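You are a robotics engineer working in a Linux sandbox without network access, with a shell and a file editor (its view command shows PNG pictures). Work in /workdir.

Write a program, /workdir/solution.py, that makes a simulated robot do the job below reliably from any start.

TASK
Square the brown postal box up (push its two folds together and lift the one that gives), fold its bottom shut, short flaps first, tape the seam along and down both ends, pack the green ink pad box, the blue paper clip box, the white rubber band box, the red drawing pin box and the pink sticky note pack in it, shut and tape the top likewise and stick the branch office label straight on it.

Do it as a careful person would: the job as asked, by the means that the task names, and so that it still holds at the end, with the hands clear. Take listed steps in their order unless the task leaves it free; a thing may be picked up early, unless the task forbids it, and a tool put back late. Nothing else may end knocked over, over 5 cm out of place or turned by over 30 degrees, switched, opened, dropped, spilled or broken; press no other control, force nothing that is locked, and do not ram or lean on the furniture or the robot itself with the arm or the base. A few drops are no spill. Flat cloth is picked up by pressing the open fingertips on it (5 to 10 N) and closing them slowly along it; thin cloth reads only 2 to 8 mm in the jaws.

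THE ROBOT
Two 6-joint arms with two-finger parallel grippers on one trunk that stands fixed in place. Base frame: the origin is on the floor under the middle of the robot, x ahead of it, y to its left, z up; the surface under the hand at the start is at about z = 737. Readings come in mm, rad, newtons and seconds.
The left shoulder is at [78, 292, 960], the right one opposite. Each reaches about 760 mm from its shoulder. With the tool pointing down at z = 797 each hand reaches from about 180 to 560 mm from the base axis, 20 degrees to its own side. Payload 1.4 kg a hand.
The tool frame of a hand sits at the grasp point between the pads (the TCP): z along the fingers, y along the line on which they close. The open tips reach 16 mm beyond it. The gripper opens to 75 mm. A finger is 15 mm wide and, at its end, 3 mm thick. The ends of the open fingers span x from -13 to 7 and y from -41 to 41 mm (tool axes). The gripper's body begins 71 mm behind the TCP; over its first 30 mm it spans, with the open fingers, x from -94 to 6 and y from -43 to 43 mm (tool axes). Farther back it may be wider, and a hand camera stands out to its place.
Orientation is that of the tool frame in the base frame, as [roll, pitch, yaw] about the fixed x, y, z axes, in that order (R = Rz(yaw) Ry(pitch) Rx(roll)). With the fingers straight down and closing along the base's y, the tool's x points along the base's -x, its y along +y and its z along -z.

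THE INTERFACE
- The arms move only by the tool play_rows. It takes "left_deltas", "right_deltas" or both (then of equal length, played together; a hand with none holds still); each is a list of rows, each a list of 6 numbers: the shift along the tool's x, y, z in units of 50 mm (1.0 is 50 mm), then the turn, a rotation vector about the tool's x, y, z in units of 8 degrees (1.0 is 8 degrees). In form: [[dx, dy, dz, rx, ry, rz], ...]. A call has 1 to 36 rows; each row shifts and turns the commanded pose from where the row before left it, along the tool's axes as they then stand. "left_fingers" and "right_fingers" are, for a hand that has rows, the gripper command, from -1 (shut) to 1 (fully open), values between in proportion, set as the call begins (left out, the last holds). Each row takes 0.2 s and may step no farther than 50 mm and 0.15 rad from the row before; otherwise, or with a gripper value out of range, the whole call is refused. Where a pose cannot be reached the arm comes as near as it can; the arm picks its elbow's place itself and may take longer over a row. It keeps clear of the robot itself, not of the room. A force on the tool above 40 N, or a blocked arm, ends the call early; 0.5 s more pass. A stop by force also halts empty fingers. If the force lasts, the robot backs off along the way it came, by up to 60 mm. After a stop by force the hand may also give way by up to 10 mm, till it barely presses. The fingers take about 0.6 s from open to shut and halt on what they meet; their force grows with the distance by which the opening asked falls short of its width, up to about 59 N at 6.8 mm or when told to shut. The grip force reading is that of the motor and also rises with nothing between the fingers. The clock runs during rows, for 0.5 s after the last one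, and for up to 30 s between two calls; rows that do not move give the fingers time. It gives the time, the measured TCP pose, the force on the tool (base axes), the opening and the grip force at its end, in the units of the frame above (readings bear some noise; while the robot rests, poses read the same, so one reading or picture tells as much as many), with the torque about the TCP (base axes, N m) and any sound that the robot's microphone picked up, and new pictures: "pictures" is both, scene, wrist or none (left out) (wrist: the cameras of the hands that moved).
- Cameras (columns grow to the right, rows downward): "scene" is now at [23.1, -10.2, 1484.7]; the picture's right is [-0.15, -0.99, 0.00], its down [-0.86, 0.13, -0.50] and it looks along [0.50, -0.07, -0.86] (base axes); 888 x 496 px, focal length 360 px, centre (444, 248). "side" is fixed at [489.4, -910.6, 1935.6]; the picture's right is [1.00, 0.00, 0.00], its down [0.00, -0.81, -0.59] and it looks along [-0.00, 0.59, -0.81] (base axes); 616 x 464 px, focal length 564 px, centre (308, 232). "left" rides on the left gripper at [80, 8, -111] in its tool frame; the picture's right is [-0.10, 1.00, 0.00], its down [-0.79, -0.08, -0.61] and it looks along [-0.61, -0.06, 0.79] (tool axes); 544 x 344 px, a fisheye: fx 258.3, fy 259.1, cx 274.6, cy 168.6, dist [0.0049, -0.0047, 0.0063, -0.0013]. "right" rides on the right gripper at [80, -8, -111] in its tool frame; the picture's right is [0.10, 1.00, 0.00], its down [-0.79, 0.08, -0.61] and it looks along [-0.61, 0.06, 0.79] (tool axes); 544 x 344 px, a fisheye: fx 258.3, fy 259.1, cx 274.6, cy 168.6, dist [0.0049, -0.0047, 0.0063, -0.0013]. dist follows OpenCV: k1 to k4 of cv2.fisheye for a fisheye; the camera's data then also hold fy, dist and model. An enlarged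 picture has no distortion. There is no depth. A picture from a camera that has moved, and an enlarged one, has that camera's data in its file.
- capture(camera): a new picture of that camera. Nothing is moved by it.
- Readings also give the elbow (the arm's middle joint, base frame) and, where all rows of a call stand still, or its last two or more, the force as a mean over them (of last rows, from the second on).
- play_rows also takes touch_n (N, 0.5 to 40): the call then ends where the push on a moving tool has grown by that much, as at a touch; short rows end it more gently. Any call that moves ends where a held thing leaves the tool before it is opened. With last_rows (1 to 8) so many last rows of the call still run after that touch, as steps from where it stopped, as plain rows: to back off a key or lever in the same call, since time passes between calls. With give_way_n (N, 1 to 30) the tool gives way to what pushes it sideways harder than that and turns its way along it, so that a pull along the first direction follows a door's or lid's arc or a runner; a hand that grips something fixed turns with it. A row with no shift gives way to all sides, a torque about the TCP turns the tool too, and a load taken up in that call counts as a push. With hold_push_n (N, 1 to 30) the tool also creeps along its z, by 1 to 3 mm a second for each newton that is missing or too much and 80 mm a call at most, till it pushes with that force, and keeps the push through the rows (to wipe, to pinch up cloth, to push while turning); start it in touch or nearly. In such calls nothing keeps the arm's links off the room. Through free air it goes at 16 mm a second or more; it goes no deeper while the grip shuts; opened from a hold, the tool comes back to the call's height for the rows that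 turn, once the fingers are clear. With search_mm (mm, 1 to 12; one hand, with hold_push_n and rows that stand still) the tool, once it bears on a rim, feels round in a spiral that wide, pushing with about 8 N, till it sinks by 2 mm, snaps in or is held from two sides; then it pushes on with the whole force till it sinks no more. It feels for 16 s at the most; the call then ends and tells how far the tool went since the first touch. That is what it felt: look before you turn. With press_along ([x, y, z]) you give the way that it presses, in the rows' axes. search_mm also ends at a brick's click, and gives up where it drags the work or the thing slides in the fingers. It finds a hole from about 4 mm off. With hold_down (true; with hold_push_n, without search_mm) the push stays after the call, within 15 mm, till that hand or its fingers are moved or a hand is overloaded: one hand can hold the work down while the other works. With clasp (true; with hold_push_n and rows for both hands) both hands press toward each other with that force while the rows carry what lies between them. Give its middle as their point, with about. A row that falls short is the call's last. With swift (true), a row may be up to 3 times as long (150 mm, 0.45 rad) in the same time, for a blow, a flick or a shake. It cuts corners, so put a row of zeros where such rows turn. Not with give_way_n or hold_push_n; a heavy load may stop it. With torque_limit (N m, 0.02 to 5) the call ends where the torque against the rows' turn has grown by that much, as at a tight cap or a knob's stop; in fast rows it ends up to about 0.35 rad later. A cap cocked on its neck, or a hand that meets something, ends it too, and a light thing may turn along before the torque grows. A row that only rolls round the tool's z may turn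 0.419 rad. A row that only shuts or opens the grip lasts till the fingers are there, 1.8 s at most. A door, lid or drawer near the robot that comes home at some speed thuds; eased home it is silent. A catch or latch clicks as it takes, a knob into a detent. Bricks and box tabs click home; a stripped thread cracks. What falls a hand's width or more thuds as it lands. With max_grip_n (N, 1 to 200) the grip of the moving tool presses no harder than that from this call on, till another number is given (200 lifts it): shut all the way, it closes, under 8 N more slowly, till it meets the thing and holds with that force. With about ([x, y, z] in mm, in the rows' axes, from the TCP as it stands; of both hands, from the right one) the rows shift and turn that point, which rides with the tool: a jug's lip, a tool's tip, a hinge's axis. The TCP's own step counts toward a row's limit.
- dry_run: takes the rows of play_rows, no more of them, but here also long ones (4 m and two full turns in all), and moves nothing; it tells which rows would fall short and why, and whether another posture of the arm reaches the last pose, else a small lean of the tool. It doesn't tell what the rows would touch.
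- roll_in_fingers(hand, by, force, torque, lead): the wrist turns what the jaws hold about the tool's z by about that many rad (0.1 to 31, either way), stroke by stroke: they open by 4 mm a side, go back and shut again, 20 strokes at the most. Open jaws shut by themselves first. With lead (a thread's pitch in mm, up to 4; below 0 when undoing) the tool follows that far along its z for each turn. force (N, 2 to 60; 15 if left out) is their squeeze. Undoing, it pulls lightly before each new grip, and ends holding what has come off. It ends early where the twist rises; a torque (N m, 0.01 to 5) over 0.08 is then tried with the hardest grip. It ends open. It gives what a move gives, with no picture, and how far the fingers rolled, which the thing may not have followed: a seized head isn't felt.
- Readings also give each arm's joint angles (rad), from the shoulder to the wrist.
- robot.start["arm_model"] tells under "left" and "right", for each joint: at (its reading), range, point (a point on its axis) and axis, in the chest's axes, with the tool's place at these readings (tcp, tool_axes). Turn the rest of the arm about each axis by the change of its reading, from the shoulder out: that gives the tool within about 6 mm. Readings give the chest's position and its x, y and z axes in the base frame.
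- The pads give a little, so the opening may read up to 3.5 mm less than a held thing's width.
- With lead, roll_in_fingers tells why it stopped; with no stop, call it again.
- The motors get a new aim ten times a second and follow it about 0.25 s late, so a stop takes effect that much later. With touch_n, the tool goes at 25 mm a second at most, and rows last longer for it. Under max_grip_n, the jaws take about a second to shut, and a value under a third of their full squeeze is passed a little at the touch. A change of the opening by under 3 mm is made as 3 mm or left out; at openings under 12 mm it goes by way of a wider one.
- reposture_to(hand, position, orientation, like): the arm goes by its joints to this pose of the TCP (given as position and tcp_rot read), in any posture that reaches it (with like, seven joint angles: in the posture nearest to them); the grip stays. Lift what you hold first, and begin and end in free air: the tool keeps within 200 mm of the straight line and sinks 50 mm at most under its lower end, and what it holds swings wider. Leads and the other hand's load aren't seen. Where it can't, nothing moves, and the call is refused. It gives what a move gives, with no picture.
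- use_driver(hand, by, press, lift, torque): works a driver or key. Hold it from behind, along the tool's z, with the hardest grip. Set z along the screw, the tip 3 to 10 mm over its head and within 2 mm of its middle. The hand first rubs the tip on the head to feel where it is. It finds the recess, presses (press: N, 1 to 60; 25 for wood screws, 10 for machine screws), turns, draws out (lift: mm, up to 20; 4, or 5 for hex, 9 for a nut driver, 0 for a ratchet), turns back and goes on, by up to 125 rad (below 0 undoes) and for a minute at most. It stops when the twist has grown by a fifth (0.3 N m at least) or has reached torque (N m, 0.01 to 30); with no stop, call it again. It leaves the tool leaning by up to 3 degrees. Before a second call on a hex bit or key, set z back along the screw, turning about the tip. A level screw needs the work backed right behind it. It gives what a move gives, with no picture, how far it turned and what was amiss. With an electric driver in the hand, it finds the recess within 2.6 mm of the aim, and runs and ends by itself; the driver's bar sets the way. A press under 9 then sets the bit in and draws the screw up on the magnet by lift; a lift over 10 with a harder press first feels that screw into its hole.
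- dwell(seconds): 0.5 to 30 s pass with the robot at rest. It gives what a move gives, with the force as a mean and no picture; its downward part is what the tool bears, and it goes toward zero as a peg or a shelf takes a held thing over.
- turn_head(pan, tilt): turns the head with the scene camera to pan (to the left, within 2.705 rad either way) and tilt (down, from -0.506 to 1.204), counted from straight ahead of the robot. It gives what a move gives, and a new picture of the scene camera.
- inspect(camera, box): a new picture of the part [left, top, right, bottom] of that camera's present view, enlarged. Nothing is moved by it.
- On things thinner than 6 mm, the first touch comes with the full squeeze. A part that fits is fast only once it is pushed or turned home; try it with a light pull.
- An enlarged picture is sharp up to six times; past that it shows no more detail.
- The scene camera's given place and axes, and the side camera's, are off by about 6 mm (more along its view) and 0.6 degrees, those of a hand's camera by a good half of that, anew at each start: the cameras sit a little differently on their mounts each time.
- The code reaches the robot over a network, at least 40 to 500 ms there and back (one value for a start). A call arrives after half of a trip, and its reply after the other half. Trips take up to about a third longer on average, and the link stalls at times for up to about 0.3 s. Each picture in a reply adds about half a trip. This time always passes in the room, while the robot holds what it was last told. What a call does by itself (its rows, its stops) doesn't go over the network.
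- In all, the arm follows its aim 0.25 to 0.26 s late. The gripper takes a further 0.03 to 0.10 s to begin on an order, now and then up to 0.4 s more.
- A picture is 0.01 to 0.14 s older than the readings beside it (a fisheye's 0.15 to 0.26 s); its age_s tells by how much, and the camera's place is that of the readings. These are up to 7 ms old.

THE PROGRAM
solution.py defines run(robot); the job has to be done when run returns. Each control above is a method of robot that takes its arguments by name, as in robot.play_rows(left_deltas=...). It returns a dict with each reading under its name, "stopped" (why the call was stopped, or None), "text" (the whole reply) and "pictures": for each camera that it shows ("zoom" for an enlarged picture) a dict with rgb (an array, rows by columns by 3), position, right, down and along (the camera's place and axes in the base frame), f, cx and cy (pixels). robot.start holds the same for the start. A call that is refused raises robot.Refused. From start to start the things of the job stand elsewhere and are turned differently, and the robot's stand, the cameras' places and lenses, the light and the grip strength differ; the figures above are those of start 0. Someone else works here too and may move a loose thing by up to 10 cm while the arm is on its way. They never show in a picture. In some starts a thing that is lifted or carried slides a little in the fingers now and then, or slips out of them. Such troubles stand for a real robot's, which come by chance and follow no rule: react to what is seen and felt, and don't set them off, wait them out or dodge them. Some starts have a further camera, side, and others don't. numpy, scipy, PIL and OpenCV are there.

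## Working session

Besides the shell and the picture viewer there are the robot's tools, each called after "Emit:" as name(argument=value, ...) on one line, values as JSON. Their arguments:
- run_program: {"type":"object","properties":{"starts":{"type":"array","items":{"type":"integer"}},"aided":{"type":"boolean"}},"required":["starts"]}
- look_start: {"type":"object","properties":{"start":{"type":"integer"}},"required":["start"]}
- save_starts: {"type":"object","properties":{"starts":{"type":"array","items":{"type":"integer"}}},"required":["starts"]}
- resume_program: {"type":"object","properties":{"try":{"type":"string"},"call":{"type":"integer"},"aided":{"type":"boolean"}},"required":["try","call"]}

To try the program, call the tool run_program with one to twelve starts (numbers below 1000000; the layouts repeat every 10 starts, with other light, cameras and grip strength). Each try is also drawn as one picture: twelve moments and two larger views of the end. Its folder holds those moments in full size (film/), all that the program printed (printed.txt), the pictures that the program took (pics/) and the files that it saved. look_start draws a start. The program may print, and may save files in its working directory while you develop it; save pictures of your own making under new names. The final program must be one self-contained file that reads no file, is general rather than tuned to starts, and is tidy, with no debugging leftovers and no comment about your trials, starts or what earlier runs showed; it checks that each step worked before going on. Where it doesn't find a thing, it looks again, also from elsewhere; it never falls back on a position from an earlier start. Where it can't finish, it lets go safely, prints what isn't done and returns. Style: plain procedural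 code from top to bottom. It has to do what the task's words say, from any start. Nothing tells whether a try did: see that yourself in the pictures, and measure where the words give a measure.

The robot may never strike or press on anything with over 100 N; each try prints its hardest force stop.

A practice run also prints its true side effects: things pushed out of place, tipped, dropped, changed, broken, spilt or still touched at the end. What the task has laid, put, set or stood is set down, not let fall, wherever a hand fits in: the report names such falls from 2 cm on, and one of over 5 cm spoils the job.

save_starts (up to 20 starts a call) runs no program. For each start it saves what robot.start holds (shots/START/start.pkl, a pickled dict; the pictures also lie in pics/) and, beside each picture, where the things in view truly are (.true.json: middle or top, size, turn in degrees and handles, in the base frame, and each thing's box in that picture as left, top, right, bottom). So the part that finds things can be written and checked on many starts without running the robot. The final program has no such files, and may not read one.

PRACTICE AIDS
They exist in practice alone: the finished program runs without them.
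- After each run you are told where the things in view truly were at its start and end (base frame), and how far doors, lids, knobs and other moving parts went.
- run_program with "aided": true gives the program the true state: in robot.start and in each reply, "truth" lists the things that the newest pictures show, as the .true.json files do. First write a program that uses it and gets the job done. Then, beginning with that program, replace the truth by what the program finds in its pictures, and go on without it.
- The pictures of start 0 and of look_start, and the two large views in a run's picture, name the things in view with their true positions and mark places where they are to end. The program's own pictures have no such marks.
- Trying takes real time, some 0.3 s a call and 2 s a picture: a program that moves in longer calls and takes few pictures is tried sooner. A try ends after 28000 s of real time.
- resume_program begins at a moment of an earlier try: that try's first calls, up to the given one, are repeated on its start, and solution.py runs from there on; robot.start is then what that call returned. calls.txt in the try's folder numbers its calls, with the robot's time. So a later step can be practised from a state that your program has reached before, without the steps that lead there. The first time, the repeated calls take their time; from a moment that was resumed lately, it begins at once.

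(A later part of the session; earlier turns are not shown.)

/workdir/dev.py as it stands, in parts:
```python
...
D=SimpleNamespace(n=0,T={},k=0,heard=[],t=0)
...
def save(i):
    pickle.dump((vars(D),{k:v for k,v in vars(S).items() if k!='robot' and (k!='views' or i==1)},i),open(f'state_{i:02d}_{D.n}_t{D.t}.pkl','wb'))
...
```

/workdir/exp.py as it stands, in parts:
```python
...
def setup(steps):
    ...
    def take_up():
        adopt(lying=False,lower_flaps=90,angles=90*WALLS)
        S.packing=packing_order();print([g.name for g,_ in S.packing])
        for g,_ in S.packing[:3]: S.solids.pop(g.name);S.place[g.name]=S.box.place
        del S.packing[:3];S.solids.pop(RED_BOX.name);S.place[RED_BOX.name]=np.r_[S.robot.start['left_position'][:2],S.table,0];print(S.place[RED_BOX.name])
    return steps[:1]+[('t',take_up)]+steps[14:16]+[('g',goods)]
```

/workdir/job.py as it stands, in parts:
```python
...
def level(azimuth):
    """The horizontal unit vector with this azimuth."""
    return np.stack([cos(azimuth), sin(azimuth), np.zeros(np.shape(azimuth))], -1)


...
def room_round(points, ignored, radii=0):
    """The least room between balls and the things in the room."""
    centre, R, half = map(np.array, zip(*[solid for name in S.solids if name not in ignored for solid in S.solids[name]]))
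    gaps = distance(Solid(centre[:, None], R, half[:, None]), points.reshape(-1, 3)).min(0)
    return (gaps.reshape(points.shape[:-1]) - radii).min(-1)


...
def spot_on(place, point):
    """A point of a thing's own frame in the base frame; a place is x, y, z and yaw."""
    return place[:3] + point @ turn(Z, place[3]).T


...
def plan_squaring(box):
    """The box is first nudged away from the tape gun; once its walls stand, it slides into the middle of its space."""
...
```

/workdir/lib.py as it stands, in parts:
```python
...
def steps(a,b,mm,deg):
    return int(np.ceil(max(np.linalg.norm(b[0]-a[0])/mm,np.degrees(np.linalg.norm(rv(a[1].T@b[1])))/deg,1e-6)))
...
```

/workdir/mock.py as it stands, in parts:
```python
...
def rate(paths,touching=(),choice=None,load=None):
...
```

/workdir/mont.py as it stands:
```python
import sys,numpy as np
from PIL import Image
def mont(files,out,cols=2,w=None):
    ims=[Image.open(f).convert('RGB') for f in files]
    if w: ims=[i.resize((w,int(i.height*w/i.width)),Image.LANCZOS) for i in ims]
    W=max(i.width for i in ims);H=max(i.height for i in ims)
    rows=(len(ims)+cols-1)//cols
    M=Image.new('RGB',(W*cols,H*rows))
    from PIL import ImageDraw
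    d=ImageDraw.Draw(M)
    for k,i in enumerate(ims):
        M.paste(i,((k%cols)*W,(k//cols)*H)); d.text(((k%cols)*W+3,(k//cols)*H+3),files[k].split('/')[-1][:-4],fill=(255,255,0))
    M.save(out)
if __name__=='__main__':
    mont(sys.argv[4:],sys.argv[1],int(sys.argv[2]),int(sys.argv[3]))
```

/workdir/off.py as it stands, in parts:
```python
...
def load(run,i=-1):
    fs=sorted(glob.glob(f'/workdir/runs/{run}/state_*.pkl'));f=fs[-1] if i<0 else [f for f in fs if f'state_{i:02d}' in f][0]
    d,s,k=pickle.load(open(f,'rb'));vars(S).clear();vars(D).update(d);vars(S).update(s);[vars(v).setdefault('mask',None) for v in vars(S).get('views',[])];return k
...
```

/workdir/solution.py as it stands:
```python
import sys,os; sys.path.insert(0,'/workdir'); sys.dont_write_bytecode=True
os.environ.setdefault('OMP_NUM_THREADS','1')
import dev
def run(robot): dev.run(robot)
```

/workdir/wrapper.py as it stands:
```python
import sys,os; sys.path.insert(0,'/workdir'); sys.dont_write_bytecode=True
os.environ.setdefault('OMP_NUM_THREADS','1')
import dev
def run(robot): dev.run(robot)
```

Emit:
resume_program(try="137_start204", call=312, aided=true)

```text
start 204: the program ran to its end; ended at 1033 s after 43 calls; force stops 0; side effects: none; picture: runs/145_start204/film.png
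truly, at the start (base frame, mm): green ink pad box middle [468.0, 528.0, 765.0], turned -76.0 degrees; brown postal box inside top [504.0, 235.0, 825.0], turned -80.0 degrees; blue paper clip box middle [361.0, 502.0, 767.0], turned -76.0 degrees; white rubber band box middle [555.0, 457.0, 769.0], turned -76.0 degrees; red drawing pin box middle [378.0, 414.0, 768.0], turned -76.0 degrees; pink sticky note pack middle [463.0, 435.0, 770.0], turned -76.0 degrees; branch office label middle [691.0, -254.0, 822.0], turned -83.0 degrees; brown postal box back bottom flap middle [485.0, 80.0, 757.0], turned to 0.0 degrees (shut 90.0, open 0.0); brown postal box right bottom flap middle [495.0, 46.0, 751.0], turned to -0.0 degrees (shut 90.0, open 0.0); brown postal box front bottom flap middle [461.0, 228.0, 748.0], turned to 0.0 degrees (shut 90.0, open 0.0); brown postal box left bottom flap middle [459.0, 263.0, 755.0], turned to 0.0 degrees (shut 90.0, open 0.0); brown postal box back wall middle [568.0, 94.0, 757.0], turned to 178.0 degrees (shut 90.0, open 0.0); goods board middle [457.0, 480.0, 750.0], turned -76.0 degrees; brown postal box left wall middle [537.0, 277.0, 755.0], turned to 2.0 degrees (shut 90.0, open 0.0); red tape gun middle [603.0, -110.0, 775.0], turned 15.0 degrees; brown postal box back top flap middle [651.0, 108.0, 757.0], turned to 0.0 degrees (shut 90.0, open 0.0)
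truly, at the end (base frame, mm): brown postal box middle [536.0, 206.0, 794.0], turned -37.0 degrees; green ink pad box middle [551.0, 128.0, 800.0], turned -126.0 degrees; brown postal box inside top [490.0, 144.0, 754.0], turned -37.0 degrees; blue paper clip box middle [469.0, 118.0, 765.0], turned -125.0 degrees; white rubber band box middle [560.0, 129.0, 769.0], turned -127.0 degrees; red drawing pin box middle [504.0, 174.0, 774.0], turned -35.0 degrees; pink sticky note pack middle [524.0, 75.0, 770.0], turned -126.0 degrees; branch office label middle [691.0, -254.0, 822.0], turned -83.0 degrees; brown postal box left top flap middle [401.0, 211.0, 874.0], turned to 0.0 degrees (shut 90.0, open 0.0); brown postal box back top flap middle [444.0, 82.0, 878.0], turned to 0.0 degrees (shut 90.0, open 0.0); brown postal box front top flap middle [536.0, 206.0, 878.0], turned to 0.1 degrees (shut 90.0, open 0.0); brown postal box left wall middle [401.0, 211.0, 794.0], turned to 89.5 degrees (shut 90.0, open 0.0); brown postal box back wall middle [444.0, 82.0, 794.0], turned to 90.5 degrees (shut 90.0, open 0.0); brown postal box right top flap middle [580.0, 77.0, 874.0], turned to -0.3 degrees (shut 90.0, open 0.0); brown postal box left bottom flap middle [431.0, 188.0, 752.0], turned to 89.8 degrees (shut 90.0, open 0.0); brown postal box back bottom flap middle [467.0, 113.0, 748.0], turned to 90.1 degrees (shut 90.0, open 0.0)
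truly, parts that move: brown postal box back bottom flap turns from 90 (shut) to 0 (open) degrees: 0 at the start, 0 to 90.1 on the way, 90.1 at the end; brown postal box right bottom flap turns from 90 (shut) to 0 (open) degrees: -0 at the start, -0 to 89.8 on the way, 89.8 at the end; brown postal box front bottom flap turns from 90 (shut) to 0 (open) degrees: 0 at the start, 0 to 90.1 on the way, 90.1 at the end; brown postal box left bottom flap turns from 90 (shut) to 0 (open) degrees: 0 at the start, 0 to 89.8 on the way, 89.8 at the end; brown postal box back wall turns from 90 (shut) to 0 (open) degrees: 178 at the start, 90.5 to 178 on the way, 90.5 at the end; brown postal box left wall turns from 90 (shut) to 0 (open) degrees: 2 at the start, 2 to 89.5 on the way, 89.5 at the end; brown postal box back top flap turns from 90 (shut) to 0 (open) degrees: 0 at the start, 0 to 0 on the way, 0 at the end; brown postal box left top flap turns from 90 (shut) to 0 (open) degrees: 0 at the start, 0 to 0 on the way, 0 at the end
```

```bash
cd /workdir && cut -c1-170 runs/145_start204/out.txt | head -60
```

```text
resumed /workdir/runs/141_start204/state_01_14_t52.1.pkl
== 1 take_up call 14 t 52.1
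adopted namespace(place=array([489.6, 144.4, 744.3,  53. ]), lying=False, lower_flaps=90, angles=array([90.,  0.,  0.,  0.,  0.]))
['pink sticky note pack', 'white rubber band box', 'blue paper clip box', 'red drawing pin box', 'green ink pad box']
[456.  372.8 744.3   0. ]
== 2 pack_next call 17 t 936.6
   box [486 144  53  90   0  -1   1  -1] moved [-3 -1  0] q 0.20  20    true [ 2.7 -2.3  2.3] yaw-0.1 w=89 bb=90 fb=90 lb=89
   fallen (60, 28, 44) [446.1 466.1 752.4 -89.4] m 0.59 182 q 0.08 872 q 0.39 337 q 0.15
   find red d [446.2 466.4 752.7 -89.2] m 0.77 q 0.45
   stays [-0.2 -3.  -2.9 -0.3] q 0.40
   gap 27.1
   down [17.  0. 39.] [-3.6 -1.5 -2. ] [ 0.4  0.5 -2.6]
37 in [ 2.8 -2.3  2.2] yaw-0.1 w=89 bb=90 fb=90 lb=89 rb=89 | l[-4 -1 -2]F[ 0  0 -3] 
   box [486 144  53  90   0  -1   0  -1] moved [0 0 0] q 0.20  41    true [ 2.5 -2.7  2.3] yaw-0.1 w=89 bb=90 fb=90 lb=89 rb=89
== 3 pack_next call 40 t 995.3
   find green [465.  529.6 753.5  13. ] m 0.63 q 0.44
   stays [-0.5  0.1 -1.2 -0.6] q 0.50
   gap 50.6
   down [ 5.  0. 21.] [-0.7 -4.4  7.3] [ 1.9 -0.  -4.6]
53 in [ 2.5 -2.7  2.1] yaw-0.1 w=89 bb=90 fb=90 lb=89 rb=89 | l[-1 -4  7]F[ 2  0 -5] 
   box [487 144  53  90   0   0   1  -1] moved [1 0 0] q 0.21  57    true [ 2.2 -2.1  2.3] yaw+0.0 w=89 bb=90 fb=90 lb=89 rb=89
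== 4 goods call 56 t 1032.4
  goods gr[ 24 -59  53] bl[-33   1  18] wh[ 30 -65  22] re[32  6 27] pi[-35 -69  23]
== end call 56 t 1032.4
```

View /workdir/runs/137_start208/film.png

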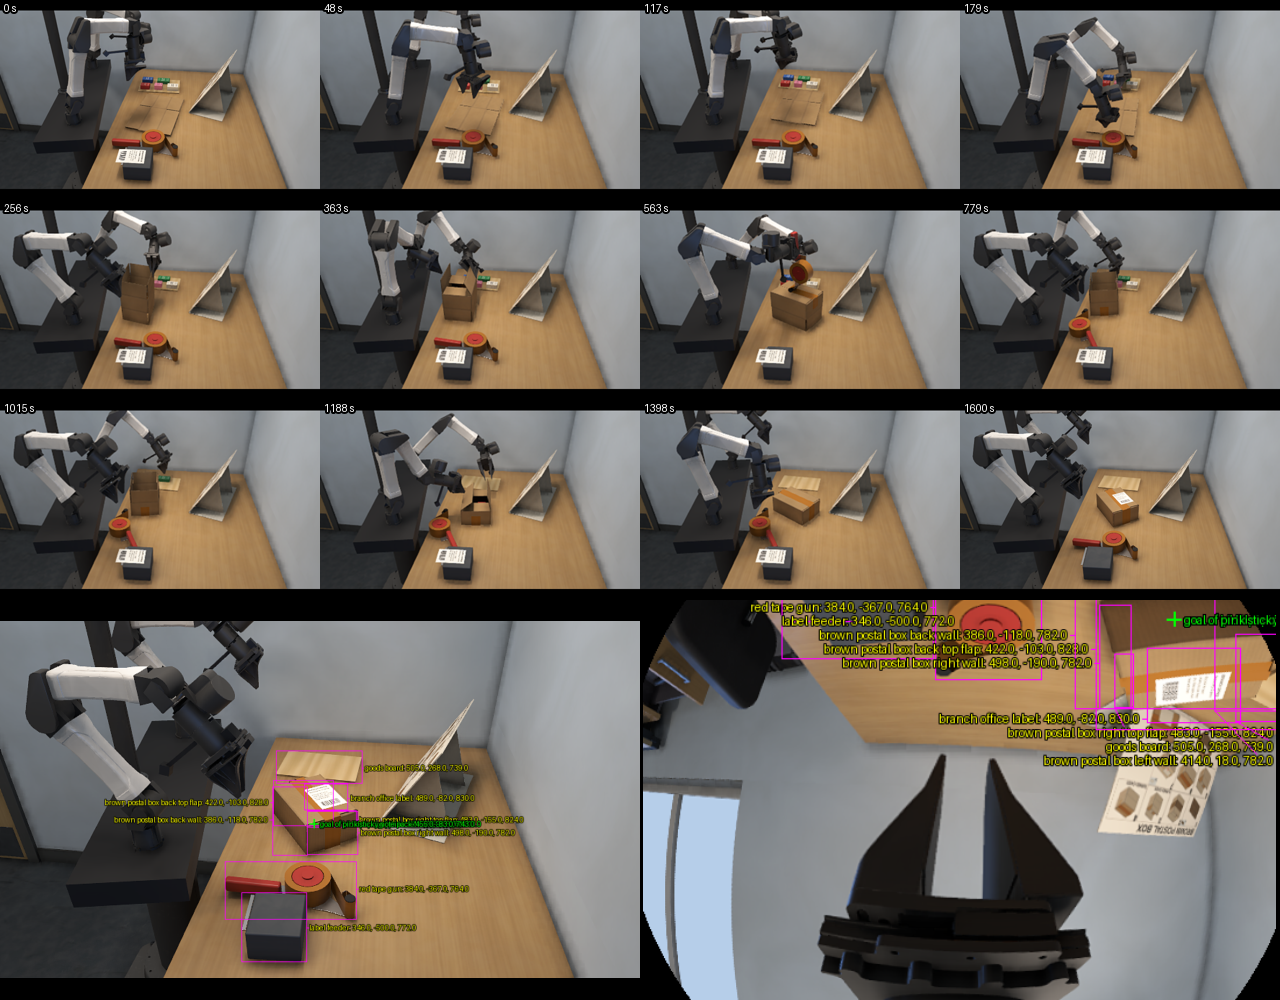

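```bash
cd /workdir && cat > zt.py <<'EOF'
"""zt.py run x y z half first step n : scene zooms laid on a level plane round a point"""
import sys,glob,json,cv2,numpy as np
from PIL import Image
run=sys.argv[1];x,y,z,h,a,s,n=map(int,sys.argv[2:9]);ims=[]
for f in sorted(glob.glob(f'runs/{run}/pics/*_zoom.png'))[a::s][:n]:
    j=json.load(open(f[:-3]+'json'));g=np.linspace(h,-h,260);P=np.dstack([x+g[:,None]+0*g,y+g+0*g[:,None],z+0*g+0*g[:,None]])-j['position']
    d=P@j['along'];u=np.dstack([j['cx']+j['f']*(P@j['right'])/d,j['cy']+j['f']*(P@j['down'])/d]).astype(np.float32)
    im=cv2.remap(np.array(Image.open(f))[...,:3],u,None,1);cv2.putText(im,f.split('/')[-1][:3],(3,14),0,.5,(255,255,0));cv2.drawMarker(im,(130,130),(0,255,255));ims.append(im)
ims+=[ims[0]*0]*(-len(ims)%6);Image.fromarray(np.vstack([np.hstack(ims[i:i+6]) for i in range(0,len(ims),6)])).save('v/a.png')
EOF
python3 zt.py 137_start208 500 140 745 220 1 1 24
```

```text
(no output)
```

View /workdir/v/a.png

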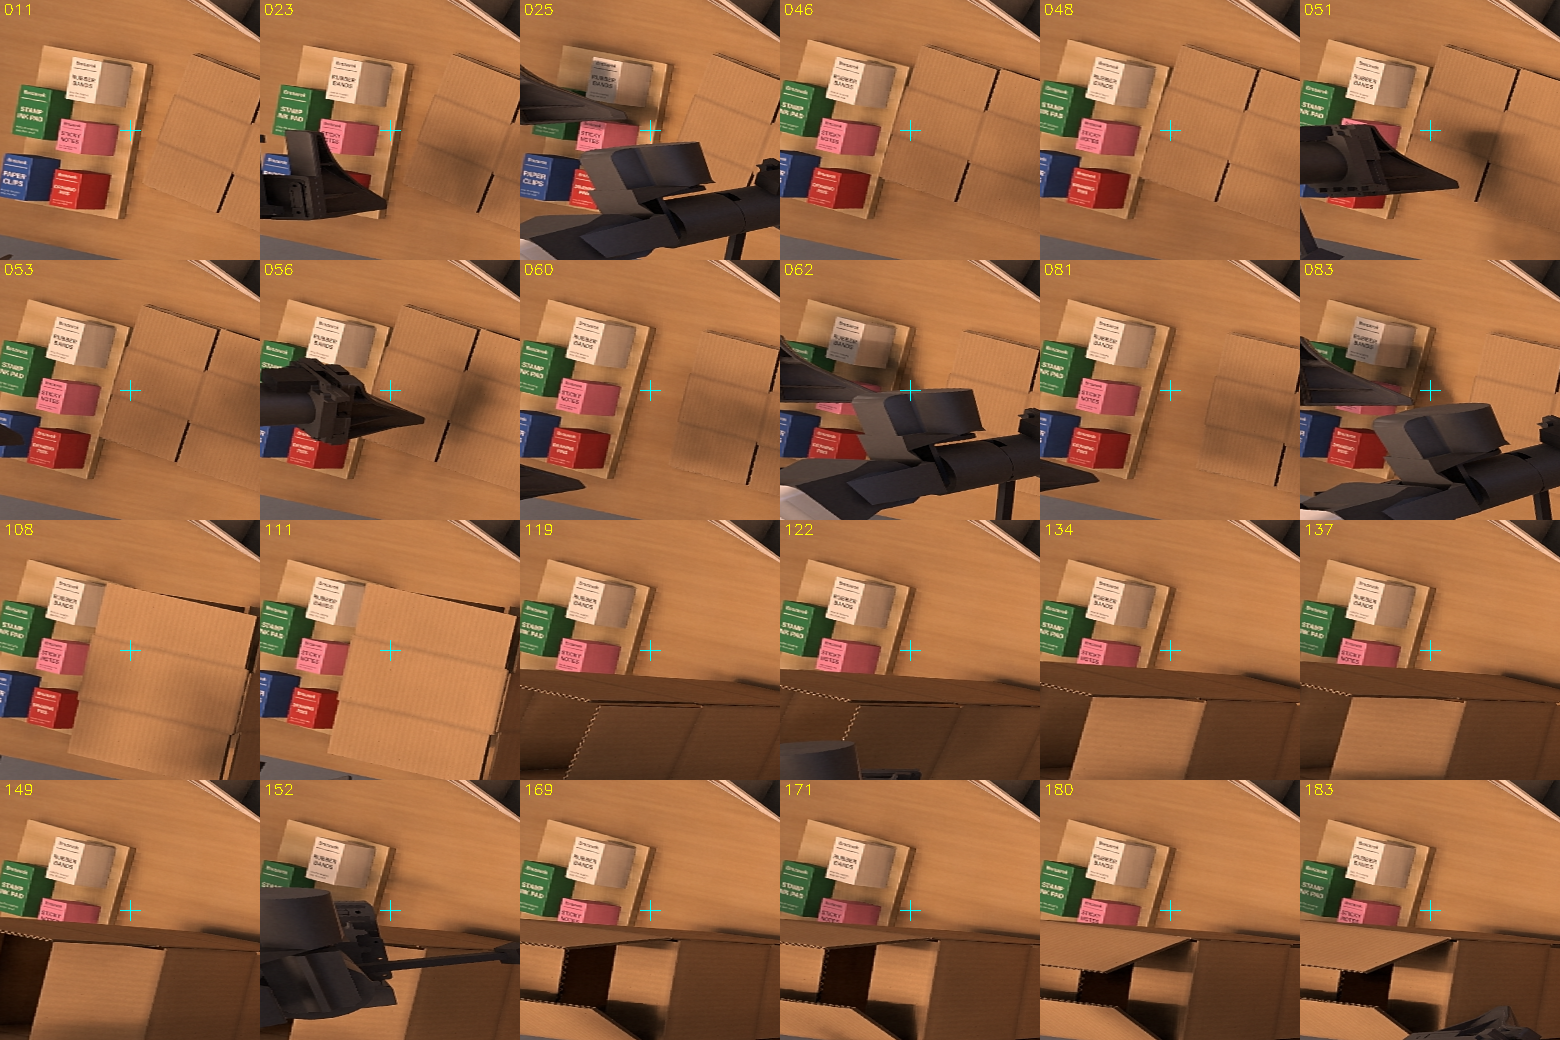

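```bash
cd /workdir && sed -n 15,42p runs/137_start208/calls.txt | awk '{printf "%s:%s:%s ",$1,$2,substr($4,1,1)}'; cat > peek.py <<'EOF'
import numpy as np
from PIL import Image
HAND='left'
def run(robot):
    s=robot.start;print({k:s[k] for k in s if k.endswith(('position','_force')) and 'grip' not in k and 'chest' not in k})
    p=np.array(s[HAND+'_position'])
    for c in ('scene','side','right','left'):
        try: v=robot.capture(camera=c)['pictures'][c]
        except robot.Refused: continue
        if c in('scene','side'):
            d=p-v['position'];z=d@v['along'];u=v['cx']+v['f']*(d@v['right'])/z;w=v['cy']+v['f']*(d@v['down'])/z;r=200*v['f']/z;h,W=v['rgb'].shape[:2]
            v=robot.inspect(camera=c,box=[int(max(0,u-r)),int(max(0,w-r*.75)),int(min(W,u+r)),int(min(h,w+r*.75))])['pictures']['zoom']
        Image.fromarray(v['rgb']).save(f'peek_{c}.png')
EOF
cat > exp.py <<'EOF'
from dev import *
def setup(steps):
    D.patience=2
    return steps[:2]
EOF
grep -h -A1 "offset span" runs/1[0-3]*/out.txt | grep -v "^--" | awk '/offset/{o=$0} /height/{if($2<55||$4<139||$4>157)print o, $0}' | cut -c1-200; grep -h -c "offset span" runs/1[0-3]*/out.txt | paste -sd+ | bc
```

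```text
15:81.9:p 16:82.2:i 17:86.8:p 18:87.1:i 19:90.0:p 20:91.1:p 21:93.0:p 22:94.3:p 23:95.4:p 24:96.5:p 25:98.9:p 26:100.0:p 27:101.1:p 28:102.2:p 29:103.7:p 30:107.6:p 31:109.9:p 32:112.5:p 33:116.6:p 34:116.9:i 35:122.1:p 36:122.5:i 37:129.4:p 38:129.7:i 39:135.3:p 40:135.6:i 41:141.5:p 42:141.8:i    offset span 365.7 [-0.  -0.2  0.8] [-3.   4.4 -1.7] [-3.4  0.2 -0.4]    height 70.6 span 157.7 [ -3.7 -18.  -16.3] [-1.4 15.   2.1]
   offset span 365.7 [1.9 0.3 1.4] [5.4 5.6 3.3] [ 0.7  2.7 -0.1]    height 87.9 span 88.4 [ 7.6 50.8 21.4] [-0.5 -1.2  0.3]
   offset span 365.2 [ 1.8 -0.1  1.7] [6.9 5.3 3.5] [ 2.7  1.7 -0.6]    height 93.6 span 93.9 [ 9.3 50.1 22.3] [-0.5 -1.2  0.6]
   offset span 364.9 [ 1.2 -0.2 -1. ] [-2.   4.9 -0.6] [-1.8 -0.2 -0.2]    height 69.9 span 157.7 [ -7.2 -18.4 -15.2] [ 0.  14.6  2.1]
   offset span 366.3 [-3.3 -0.8 -2.6] [-7.7  6.1 -3.9] [-6.   3.  -0.3]    height 52.4 span 153.2 [ -7.  -21.1 -34.4] [-8.  12.4  3.6]
   offset span 367.0 [ 1.6 -0.2  1.8] [-5.5  7.7  0.3] [-1.6  5.5 -0.8]    height 33.2 span 150.2 [-22.2 -24.3 -51.5] [-5.3 12.6  5.2]
   offset span 367.3 [ 3.5 -0.1  2.4] [1.8 1.4 2.2] [ 1.2 -1.1 -0.2]    height 89.8 span 90.2 [ 8.7 50.3 22.8] [-0.3 -1.   0.4]
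   offset span 366.1 [-0.1 -0.1  0.3] [0.1 1.7 0.6] [-1.  -1.9  1. ]    height 86.2 span 86.7 [ 8.6 50.4 22. ] [-0.9 -1.4  0.5]bash: bc: command not found
```

Emit:
run_program(starts=[208], aided=true)

```text
start 208: the program ran to its end; ended at 169 s after 62 calls; force stops 0; side effects: none; picture: runs/146_start208/film.png
truly, at the start (base frame, mm): green ink pad box middle [530.0, 268.0, 754.0], turned -100.0 degrees; brown postal box inside top [448.0, -5.0, 813.0], turned -111.0 degrees; blue paper clip box middle [422.0, 288.0, 756.0], turned -100.0 degrees; white rubber band box middle [580.0, 167.0, 758.0], turned -100.0 degrees; red drawing pin box middle [401.0, 200.0, 757.0], turned -100.0 degrees; pink sticky note pack middle [488.0, 184.0, 759.0], turned -100.0 degrees; branch office label middle [320.0, -496.0, 810.0], turned -99.0 degrees; brown postal box back bottom flap middle [353.0, -130.0, 746.0], turned to 0.0 degrees (shut 90.0, open 0.0); brown postal box right bottom flap middle [345.0, -164.0, 739.0], turned to -0.0 degrees (shut 90.0, open 0.0); brown postal box back wall middle [432.0, -159.0, 746.0], turned to 178.0 degrees (shut 90.0, open 0.0); brown postal box left bottom flap middle [423.0, 42.0, 743.0], turned to 0.0 degrees (shut 90.0, open 0.0); brown postal box front bottom flap middle [407.0, 11.0, 737.0], turned to 0.0 degrees (shut 90.0, open 0.0); goods board middle [500.0, 228.0, 739.0], turned -100.0 degrees; brown postal box back top flap middle [510.0, -189.0, 746.0], turned to 0.0 degrees (shut 90.0, open 0.0); brown postal box left wall middle [498.0, 14.0, 743.0], turned to 2.0 degrees (shut 90.0, open 0.0); red tape gun middle [381.0, -359.0, 764.0], turned -10.0 degrees
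truly, at the end (base frame, mm): brown postal box middle [438.0, -141.0, 737.0], turned -105.0 degrees; green ink pad box middle [530.0, 268.0, 754.0], turned -100.0 degrees; brown postal box inside top [400.0, -131.0, 813.0], turned -105.0 degrees; blue paper clip box middle [422.0, 288.0, 756.0], turned -100.0 degrees; white rubber band box middle [580.0, 167.0, 758.0], turned -100.0 degrees; red drawing pin box middle [401.0, 200.0, 757.0], turned -100.0 degrees; pink sticky note pack middle [482.0, 186.0, 759.0], turned -104.0 degrees; branch office label middle [320.0, -496.0, 810.0], turned -99.0 degrees; brown postal box back bottom flap middle [352.0, -139.0, 889.0], turned to 0.1 degrees (shut 90.0, open 0.0); brown postal box back wall middle [433.0, -161.0, 889.0], turned to 98.0 degrees (shut 90.0, open 0.0); brown postal box right bottom flap middle [329.0, -238.0, 812.0], turned to -0.0 degrees (shut 90.0, open 0.0); brown postal box back top flap middle [514.0, -183.0, 889.0], turned to 0.1 degrees (shut 90.0, open 0.0); brown postal box left bottom flap middle [387.0, -22.0, 813.0], turned to 0.0 degrees (shut 90.0, open 0.0); brown postal box right wall middle [406.0, -259.0, 813.0], turned to 82.0 degrees (shut 90.0, open 0.0); brown postal box left wall middle [465.0, -43.0, 813.0], turned to 82.0 degrees (shut 90.0, open 0.0); brown postal box right top flap middle [483.0, -280.0, 812.0], turned to 0.0 degrees (shut 90.0, open 0.0)
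truly, parts that move: brown postal box back bottom flap turns from 90 (shut) to 0 (open) degrees: 0 at the start, 0 to 0.1 on the way, 0.1 at the end; brown postal box right bottom flap turns from 90 (shut) to 0 (open) degrees: -0 at the start, -0 to -0 on the way, -0 at the end; brown postal box back wall turns from 90 (shut) to 0 (open) degrees: 178 at the start, 45 to 178 on the way, 98 at the end; brown postal box left bottom flap turns from 90 (shut) to 0 (open) degrees: 0 at the start, 0 to 0 on the way, 0 at the end; brown postal box front bottom flap turns from 90 (shut) to 0 (open) degrees: 0 at the start, 0 to 0.8 on the way, 0.8 at the end; brown postal box back top flap turns from 90 (shut) to 0 (open) degrees: 0 at the start, 0 to 0.1 on the way, 0.1 at the end; brown postal box left wall turns from 90 (shut) to 0 (open) degrees: 2 at the start, 2 to 135 on the way, 82 at the end; brown postal box front top flap turns from 90 (shut) to 0 (open) degrees: 0 at the start, 0 to 0 on the way, 0 at the end
```

```bash
cd /workdir && grep -v find runs/146_start208/out.txt | cut -c1-170 | head -60
```

```text
== 0 survey call 0 t 0.0
   box [485 -20 -21   2   0   0   0   0] moved [ 32 -15 -21] q 0.19  14    true [-0.1  0.7  0.2] yaw-0.0 w=2
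== 1 square_up call 14 t 48.3
   box [486 -17 -21   2   0   0   0   0] moved [1 3 0] q 0.17  16    true [ 0.1 -2.   0.2] yaw-0.0 w=2
   box [485 -19 -21   2   0   0   0   0] moved [-1 -2  0] q 0.16  18    true [-0.1  0.1  0.2] yaw+0.2 w=2
   rise [-0.   0.7]
   offset span 367.8 [ 2.3 -0.6  2.4] [6.2 4.3 3.8] [ 0.6  3.9 -0.3]
   height 90.8 span 91.4 [ 9.5 50.5 23.5] [-0.4 -1.1  0.3]
   box [474 -40 -16   3   0   0   0   0] moved [-12 -22   4] q 0.19  34    true [-0.7 -1.4 -0.2] yaw-0.0 w=2
   box [473 -41 -17   3   0   0   0   0] moved [-1 -1  0] q 0.17  36    true [-0.3 -0.1 -0.1] yaw+0.3 w=2
   rise [-0.3 -0.4]
   offset span 367.8 [-0.8  0.2 -0.2] [-0.5  6.5 -0.4] [-2.3  4.8 -0.2]
   height 120.0 span 151.5 [25.6 22.7 32.2] [-2.2  7.  -3.7]
53 up8 [0.8 6.7 0.8] yaw+0.5 w=86 | l[-10  -4  -9]F[-2 -4  1] r[ 1 10  6]F[-1  2 -6] 
55 up9 [  3.6 -37.    1. ] yaw+0.3 w=83 | l[ 5 38 -8]F[  0 -13  -8] r[4 2 4]F[ -2   0 -10] 
57 alone [ 3.5 54.1 -0.3] yaw+0.4 w=83 | r[4 2 4]F[ -2   0 -10] 
59 over [-1.   8.  -0.2] yaw+0.7 w=135 | r[2 1 0]F[ -1  -3 -15] 
   box [ 438 -141  -15   82    0    0    0    0] moved [-10 -15   1] q 0.25  62    true [-0.3 -0.4  0. ] yaw+0.1 w=82
== end call 61 t 168.0
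```

```bash
cd /workdir && cp peek.py solution.py
```

```text
(no output)
```

Emit:
resume_program(try="137_start208", call=29)

```text
start 208: the program ran to its end; ended at 106 s after 6 calls; force stops 0; side effects: post carton right is still touched; post carton back is still touched; post carton left is still touched; post notes is still touched; picture: runs/147_start208/film.png
truly, at the start (base frame, mm): green ink pad box middle [530.0, 268.0, 754.0], turned -100.0 degrees; brown postal box inside top [448.0, -5.0, 813.0], turned -111.0 degrees; blue paper clip box middle [422.0, 288.0, 756.0], turned -100.0 degrees; white rubber band box middle [580.0, 167.0, 758.0], turned -100.0 degrees; red drawing pin box middle [401.0, 200.0, 757.0], turned -100.0 degrees; pink sticky note pack middle [488.0, 184.0, 759.0], turned -100.0 degrees; branch office label middle [320.0, -496.0, 810.0], turned -99.0 degrees; brown postal box back bottom flap middle [353.0, -130.0, 746.0], turned to 0.0 degrees (shut 90.0, open 0.0); brown postal box right bottom flap middle [345.0, -164.0, 739.0], turned to -0.0 degrees (shut 90.0, open 0.0); brown postal box back wall middle [432.0, -159.0, 746.0], turned to 178.0 degrees (shut 90.0, open 0.0); brown postal box left bottom flap middle [423.0, 42.0, 743.0], turned to 0.0 degrees (shut 90.0, open 0.0); brown postal box front bottom flap middle [407.0, 11.0, 737.0], turned to 0.0 degrees (shut 90.0, open 0.0); goods board middle [500.0, 228.0, 739.0], turned -100.0 degrees; brown postal box back top flap middle [510.0, -189.0, 746.0], turned to 0.0 degrees (shut 90.0, open 0.0); brown postal box left wall middle [498.0, 14.0, 743.0], turned to 2.0 degrees (shut 90.0, open 0.0); red tape gun middle [381.0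, -359.0, 764.0], turned -10.0 degrees
truly, at the end (base frame, mm): brown postal box middle [493.0, -6.0, 737.0], turned -112.0 degrees; green ink pad box middle [530.0, 268.0, 754.0], turned -100.0 degrees; brown postal box inside top [457.0, 9.0, 813.0], turned -112.0 degrees; blue paper clip box middle [422.0, 288.0, 756.0], turned -100.0 degrees; white rubber band box middle [580.0, 167.0, 758.0], turned -100.0 degrees; red drawing pin box middle [401.0, 200.0, 757.0], turned -100.0 degrees; pink sticky note pack middle [487.0, 182.0, 761.0], turned -100.0 degrees; branch office label middle [320.0, -496.0, 810.0], turned -99.0 degrees; brown postal box right wall middle [423.0, -177.0, 739.0], turned to 2.0 degrees (shut 90.0, open 0.0); brown postal box left wall middle [507.0, 26.0, 743.0], turned to 2.0 degrees (shut 90.0, open 0.0); brown postal box left bottom flap middle [433.0, 57.0, 743.0], turned to 0.0 degrees (shut 90.0, open 0.0); brown postal box right bottom flap middle [349.0, -147.0, 739.0], turned to -0.0 degrees (shut 90.0, open 0.0); red tape gun middle [381.0, -359.0, 764.0], turned -10.0 degrees; goods board middle [500.0, 228.0, 739.0], turned -100.0 degrees; brown postal box back wall middle [436.0, -145.0, 746.0], turned to 178.0 degrees (shut 90.0, open 0.0); brown postal box right top flap middle [497.0, -208.0, 739.0], turned to -0.0 degrees (shut 90.0, open 0.0)
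truly, parts that move: brown postal box back bottom flap turns from 90 (shut) to 0 (open) degrees: 0 at the start, 0 to 0 on the way, 0 at the end; brown postal box right bottom flap turns from 90 (shut) to 0 (open) degrees: -0 at the start, -0 to -0 on the way, -0 at the end; brown postal box back wall turns from 90 (shut) to 0 (open) degrees: 178 at the start, 178 to 178 on the way, 178 at the end; brown postal box left bottom flap turns from 90 (shut) to 0 (open) degrees: 0 at the start, 0 to 0 on the way, 0 at the end; brown postal box front bottom flap turns from 90 (shut) to 0 (open) degrees: 0 at the start, 0 to 0 on the way, 0 at the end; brown postal box back top flap turns from 90 (shut) to 0 (open) degrees: 0 at the start, 0 to 0 on the way, 0 at the end; brown postal box left wall turns from 90 (shut) to 0 (open) degrees: 2 at the start, 2 to 2 on the way, 2 at the end; brown postal box front top flap turns from 90 (shut) to 0 (open) degrees: 0 at the start, 0 to 0 on the way, 0 at the end
{'left_position': [510.4, 110.2, 759.0], 'left_force': [3.9, 5.4, 3.7], 'right_position': [381.3, -245.7, 761.5], 'right_force': [-3.3, -4.9, -1.7]}
```

Emit:
resume_program(try="137_start208", call=30)

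```text
start 208: the program ran to its end; ended at 110 s after 6 calls; force stops 0; side effects: none; picture: runs/148_start208/film.png
truly, at the start (base frame, mm): green ink pad box middle [530.0, 268.0, 754.0], turned -100.0 degrees; brown postal box inside top [448.0, -5.0, 813.0], turned -111.0 degrees; blue paper clip box middle [422.0, 288.0, 756.0], turned -100.0 degrees; white rubber band box middle [580.0, 167.0, 758.0], turned -100.0 degrees; red drawing pin box middle [401.0, 200.0, 757.0], turned -100.0 degrees; pink sticky note pack middle [488.0, 184.0, 759.0], turned -100.0 degrees; branch office label middle [320.0, -496.0, 810.0], turned -99.0 degrees; brown postal box back bottom flap middle [353.0, -130.0, 746.0], turned to 0.0 degrees (shut 90.0, open 0.0); brown postal box right bottom flap middle [345.0, -164.0, 739.0], turned to -0.0 degrees (shut 90.0, open 0.0); brown postal box back wall middle [432.0, -159.0, 746.0], turned to 178.0 degrees (shut 90.0, open 0.0); brown postal box left bottom flap middle [423.0, 42.0, 743.0], turned to 0.0 degrees (shut 90.0, open 0.0); brown postal box front bottom flap middle [407.0, 11.0, 737.0], turned to 0.0 degrees (shut 90.0, open 0.0); goods board middle [500.0, 228.0, 739.0], turned -100.0 degrees; brown postal box back top flap middle [510.0, -189.0, 746.0], turned to 0.0 degrees (shut 90.0, open 0.0); brown postal box left wall middle [498.0, 14.0, 743.0], turned to 2.0 degrees (shut 90.0, open 0.0); red tape gun middle [381.0, -359.0, 764.0], turned -10.0 degrees
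truly, at the end (base frame, mm): brown postal box middle [500.0, 57.0, 737.0], turned -108.0 degrees; green ink pad box middle [536.0, 298.0, 754.0], turned -105.0 degrees; brown postal box inside top [462.0, 69.0, 813.0], turned -108.0 degrees; blue paper clip box middle [428.0, 322.0, 756.0], turned -104.0 degrees; white rubber band box middle [579.0, 196.0, 758.0], turned -105.0 degrees; red drawing pin box middle [403.0, 235.0, 757.0], turned -104.0 degrees; pink sticky note pack middle [488.0, 215.0, 759.0], turned -104.0 degrees; branch office label middle [320.0, -496.0, 810.0], turned -99.0 degrees; brown postal box front bottom flap middle [420.0, 83.0, 737.0], turned to 0.1 degrees (shut 90.0, open 0.0); brown postal box left bottom flap middle [435.0, 115.0, 743.0], turned to 0.2 degrees (shut 90.0, open 0.0); brown postal box left wall middle [511.0, 90.0, 743.0], turned to 2.0 degrees (shut 90.0, open 0.0); brown postal box front top flap middle [580.0, 31.0, 737.0], turned to -0.1 degrees (shut 90.0, open 0.0); brown postal box left top flap middle [587.0, 65.0, 743.0], turned to 0.1 degrees (shut 90.0, open 0.0); brown postal box right wall middle [442.0, -119.0, 739.0], turned to 2.0 degrees (shut 90.0, open 0.0); brown postal box back wall middle [453.0, -85.0, 746.0], turned to 178.0 degrees (shut 90.0, open 0.0); brown postal box back bottom flap middle [373.0, -59.0, 746.0], turned to 0.3 degrees (shut 90.0, open 0.0)
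truly, parts that move: brown postal box back bottom flap turns from 90 (shut) to 0 (open) degrees: 0 at the start, 0 to 0.3 on the way, 0.3 at the end; brown postal box right bottom flap turns from 90 (shut) to 0 (open) degrees: -0 at the start, -0 to -0 on the way, -0 at the end; brown postal box back wall turns from 90 (shut) to 0 (open) degrees: 178 at the start, 178 to 178 on the way, 178 at the end; brown postal box left bottom flap turns from 90 (shut) to 0 (open) degrees: 0 at the start, 0 to 0.2 on the way, 0.2 at the end; brown postal box front bottom flap turns from 90 (shut) to 0 (open) degrees: 0 at the start, 0 to 0.1 on the way, 0.1 at the end; brown postal box back top flap turns from 90 (shut) to 0 (open) degrees: 0 at the start, 0 to 0 on the way, 0 at the end; brown postal box left wall turns from 90 (shut) to 0 (open) degrees: 2 at the start, 2 to 2 on the way, 2 at the end; brown postal box right wall turns from 90 (shut) to 0 (open) degrees: 2 at the start, 2 to 2 on the way, 2 at the end
{'left_position': [453.0, 52.0, 774.5], 'left_force': [-0.4, 0.0, 1.2], 'right_position': [398.7, -181.1, 859.9], 'right_force': [-1.0, 0.4, -1.9]}
```

```bash
cd /workdir && cp wrapper.py solution.py; python3 mont.py v/a.png 3 520 runs/14{7,8}_start208/peek_{scene,left,right}.png
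```

```text
(no output)
```

View /workdir/v/a.png

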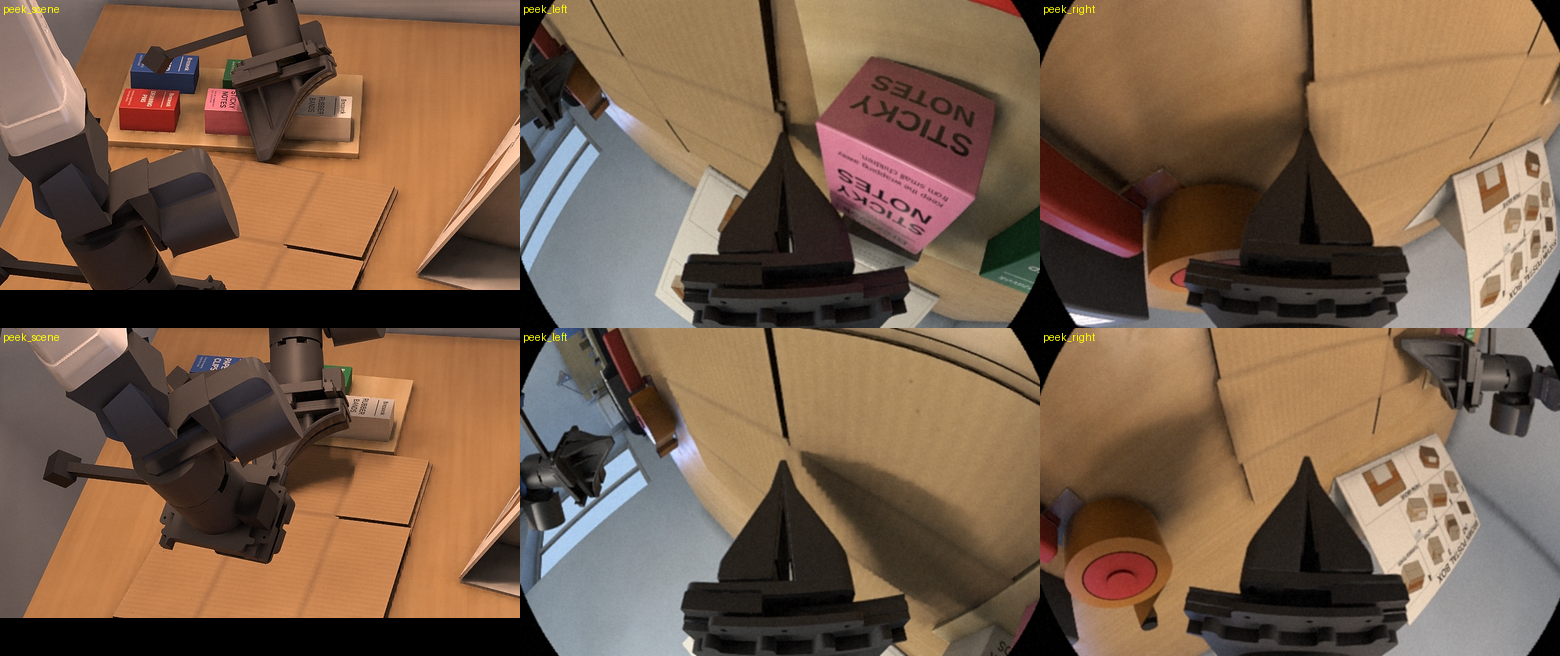

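```bash
cd /workdir && cat > t_sq.py <<'EOF'
import glob,re,numpy as np
rows=[]
for f in sorted(glob.glob('runs/1[0-9][0-9]_*/out.txt')+glob.glob('runs/09[0-9]_*/out.txt')):
    t=open(f).read()
    for m in re.finditer(r'rise \[(.*?)\]\n   offset span (\S+) \[(.*?)\] \[(.*?)\] \[(.*?)\]\n(?:   height (\S+) span (\S+))?(?:[^\n]*\n   box .*?moved \[(.*?)\])?',t):
        v=lambda s:np.array(s.split(),float)
        rows.append((f.split('/')[1],v(m[1]),v(m[3]),v(m[4]),v(m[5]),m[6],m[7],m[8]))
print(len(rows))
ok=[r for r in rows if r[5] and float(r[5])>55 and abs(float(r[6])-148)<float(r[5])**2/1000+1]
for name,g in (('rise l',lambda r:r[1][0]),('rise r',lambda r:r[1][1]),('pre r z',lambda r:r[2][2]),('bear r z',lambda r:r[3][2]),('bear l z',lambda r:r[4][2]),('bear l y',lambda r:r[4][1])): print(name,np.percentile([g(r) for r in ok],[0,5,50,95,100]).round(1))
for r in rows:
    if not any(r is o for o in ok) or r[0][-1]=='8': print(*r)
EOF
python3 t_sq.py; cat > t8.py <<'EOF'
from mock import *
for n in range(10):
    setup(n);p=plan_squaring(S.box);b=S.box
    nudge=np.clip(50 - room_round(spot_on(b.place, vec(20, -260, 20)[None]), ("box",)), 0, 15)
    print(n,p.ease,'nudge %.0f'%nudge,*[repr(job.rate({h:p.paths[h][1:3]},("box","table")).ease) for h in HANDS],'lean',*[round(np.degrees(np.arcsin(p.paths[h][1].R[:,2]@level(b.place[3])))) for h in HANDS])
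EOF
python3 t8.py
```

```text
106
rise l [-1.7 -1.2  0.   2.   3.5]
0 4r:tap@1 nudge 15 11l:pin@0 -1r:tap@0 lean 13 14
1 -10rq3-@7 nudge 0 11l:pin@0 -3r:tap@0 lean 13 38
2 5.477881819069647 nudge 15 7l:pin@0 10r:tap@0 lean 13 27
3 4.385698597132361 nudge 9 8l:pin@0 15r:tap@0 lean 19 14
4 2.566512839459245 nudge 15 9l:pin@0 15r:tap@0 lean 19 38
5 11r:tap@1 nudge 15 11l:pin@0 5r:tap@0 lean 13 14
6 10.376321491889248 nudge 7 11l:gre@0 6r:tap@0 lean 13 14
7 5.122712153463088 nudge 15 11l:pin@0 1r:tap@0 lean 13 14
8 4.538915125605247 nudge 15 4l:whi@0 7r:tap@0 lean 24 14
9 4r:tap@1 nudge 15 11l:pin@0 -1r:tap@0 lean 13 14Traceback (most recent call last):
  File "/workdir/t_sq.py", line 10, in <module>
    for name,g in (('rise l',lambda r:r[1][0]),('rise r',lambda r:r[1][1]),('pre r z',lambda r:r[2][2]),('bear r z',lambda r:r[3][2]),('bear l z',lambda r:r[4][2]),('bear l y',lambda r:r[4][1])): print(name,np.percentile([g(r) for r in ok],[0,5,50,95,100]).round(1))
                                                                                                                                                                                                                              ~^^^
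  File "/workdir/t_sq.py", line 10, in <lambda>
    for name,g in (('rise l',lambda r:r[1][0]),('rise r',lambda r:r[1][1]),('pre r z',lambda r:r[2][2]),('bear r z',lambda r:r[3][2]),('bear l z',lambda r:r[4][2]),('bear l y',lambda r:r[4][1])): print(name,np.percentile([g(r) for r in ok],[0,5,50,95,100]).round(1))
                                                                  ~~~~^^^
IndexError: index 1 is out of bounds for axis 0 with size 1
```

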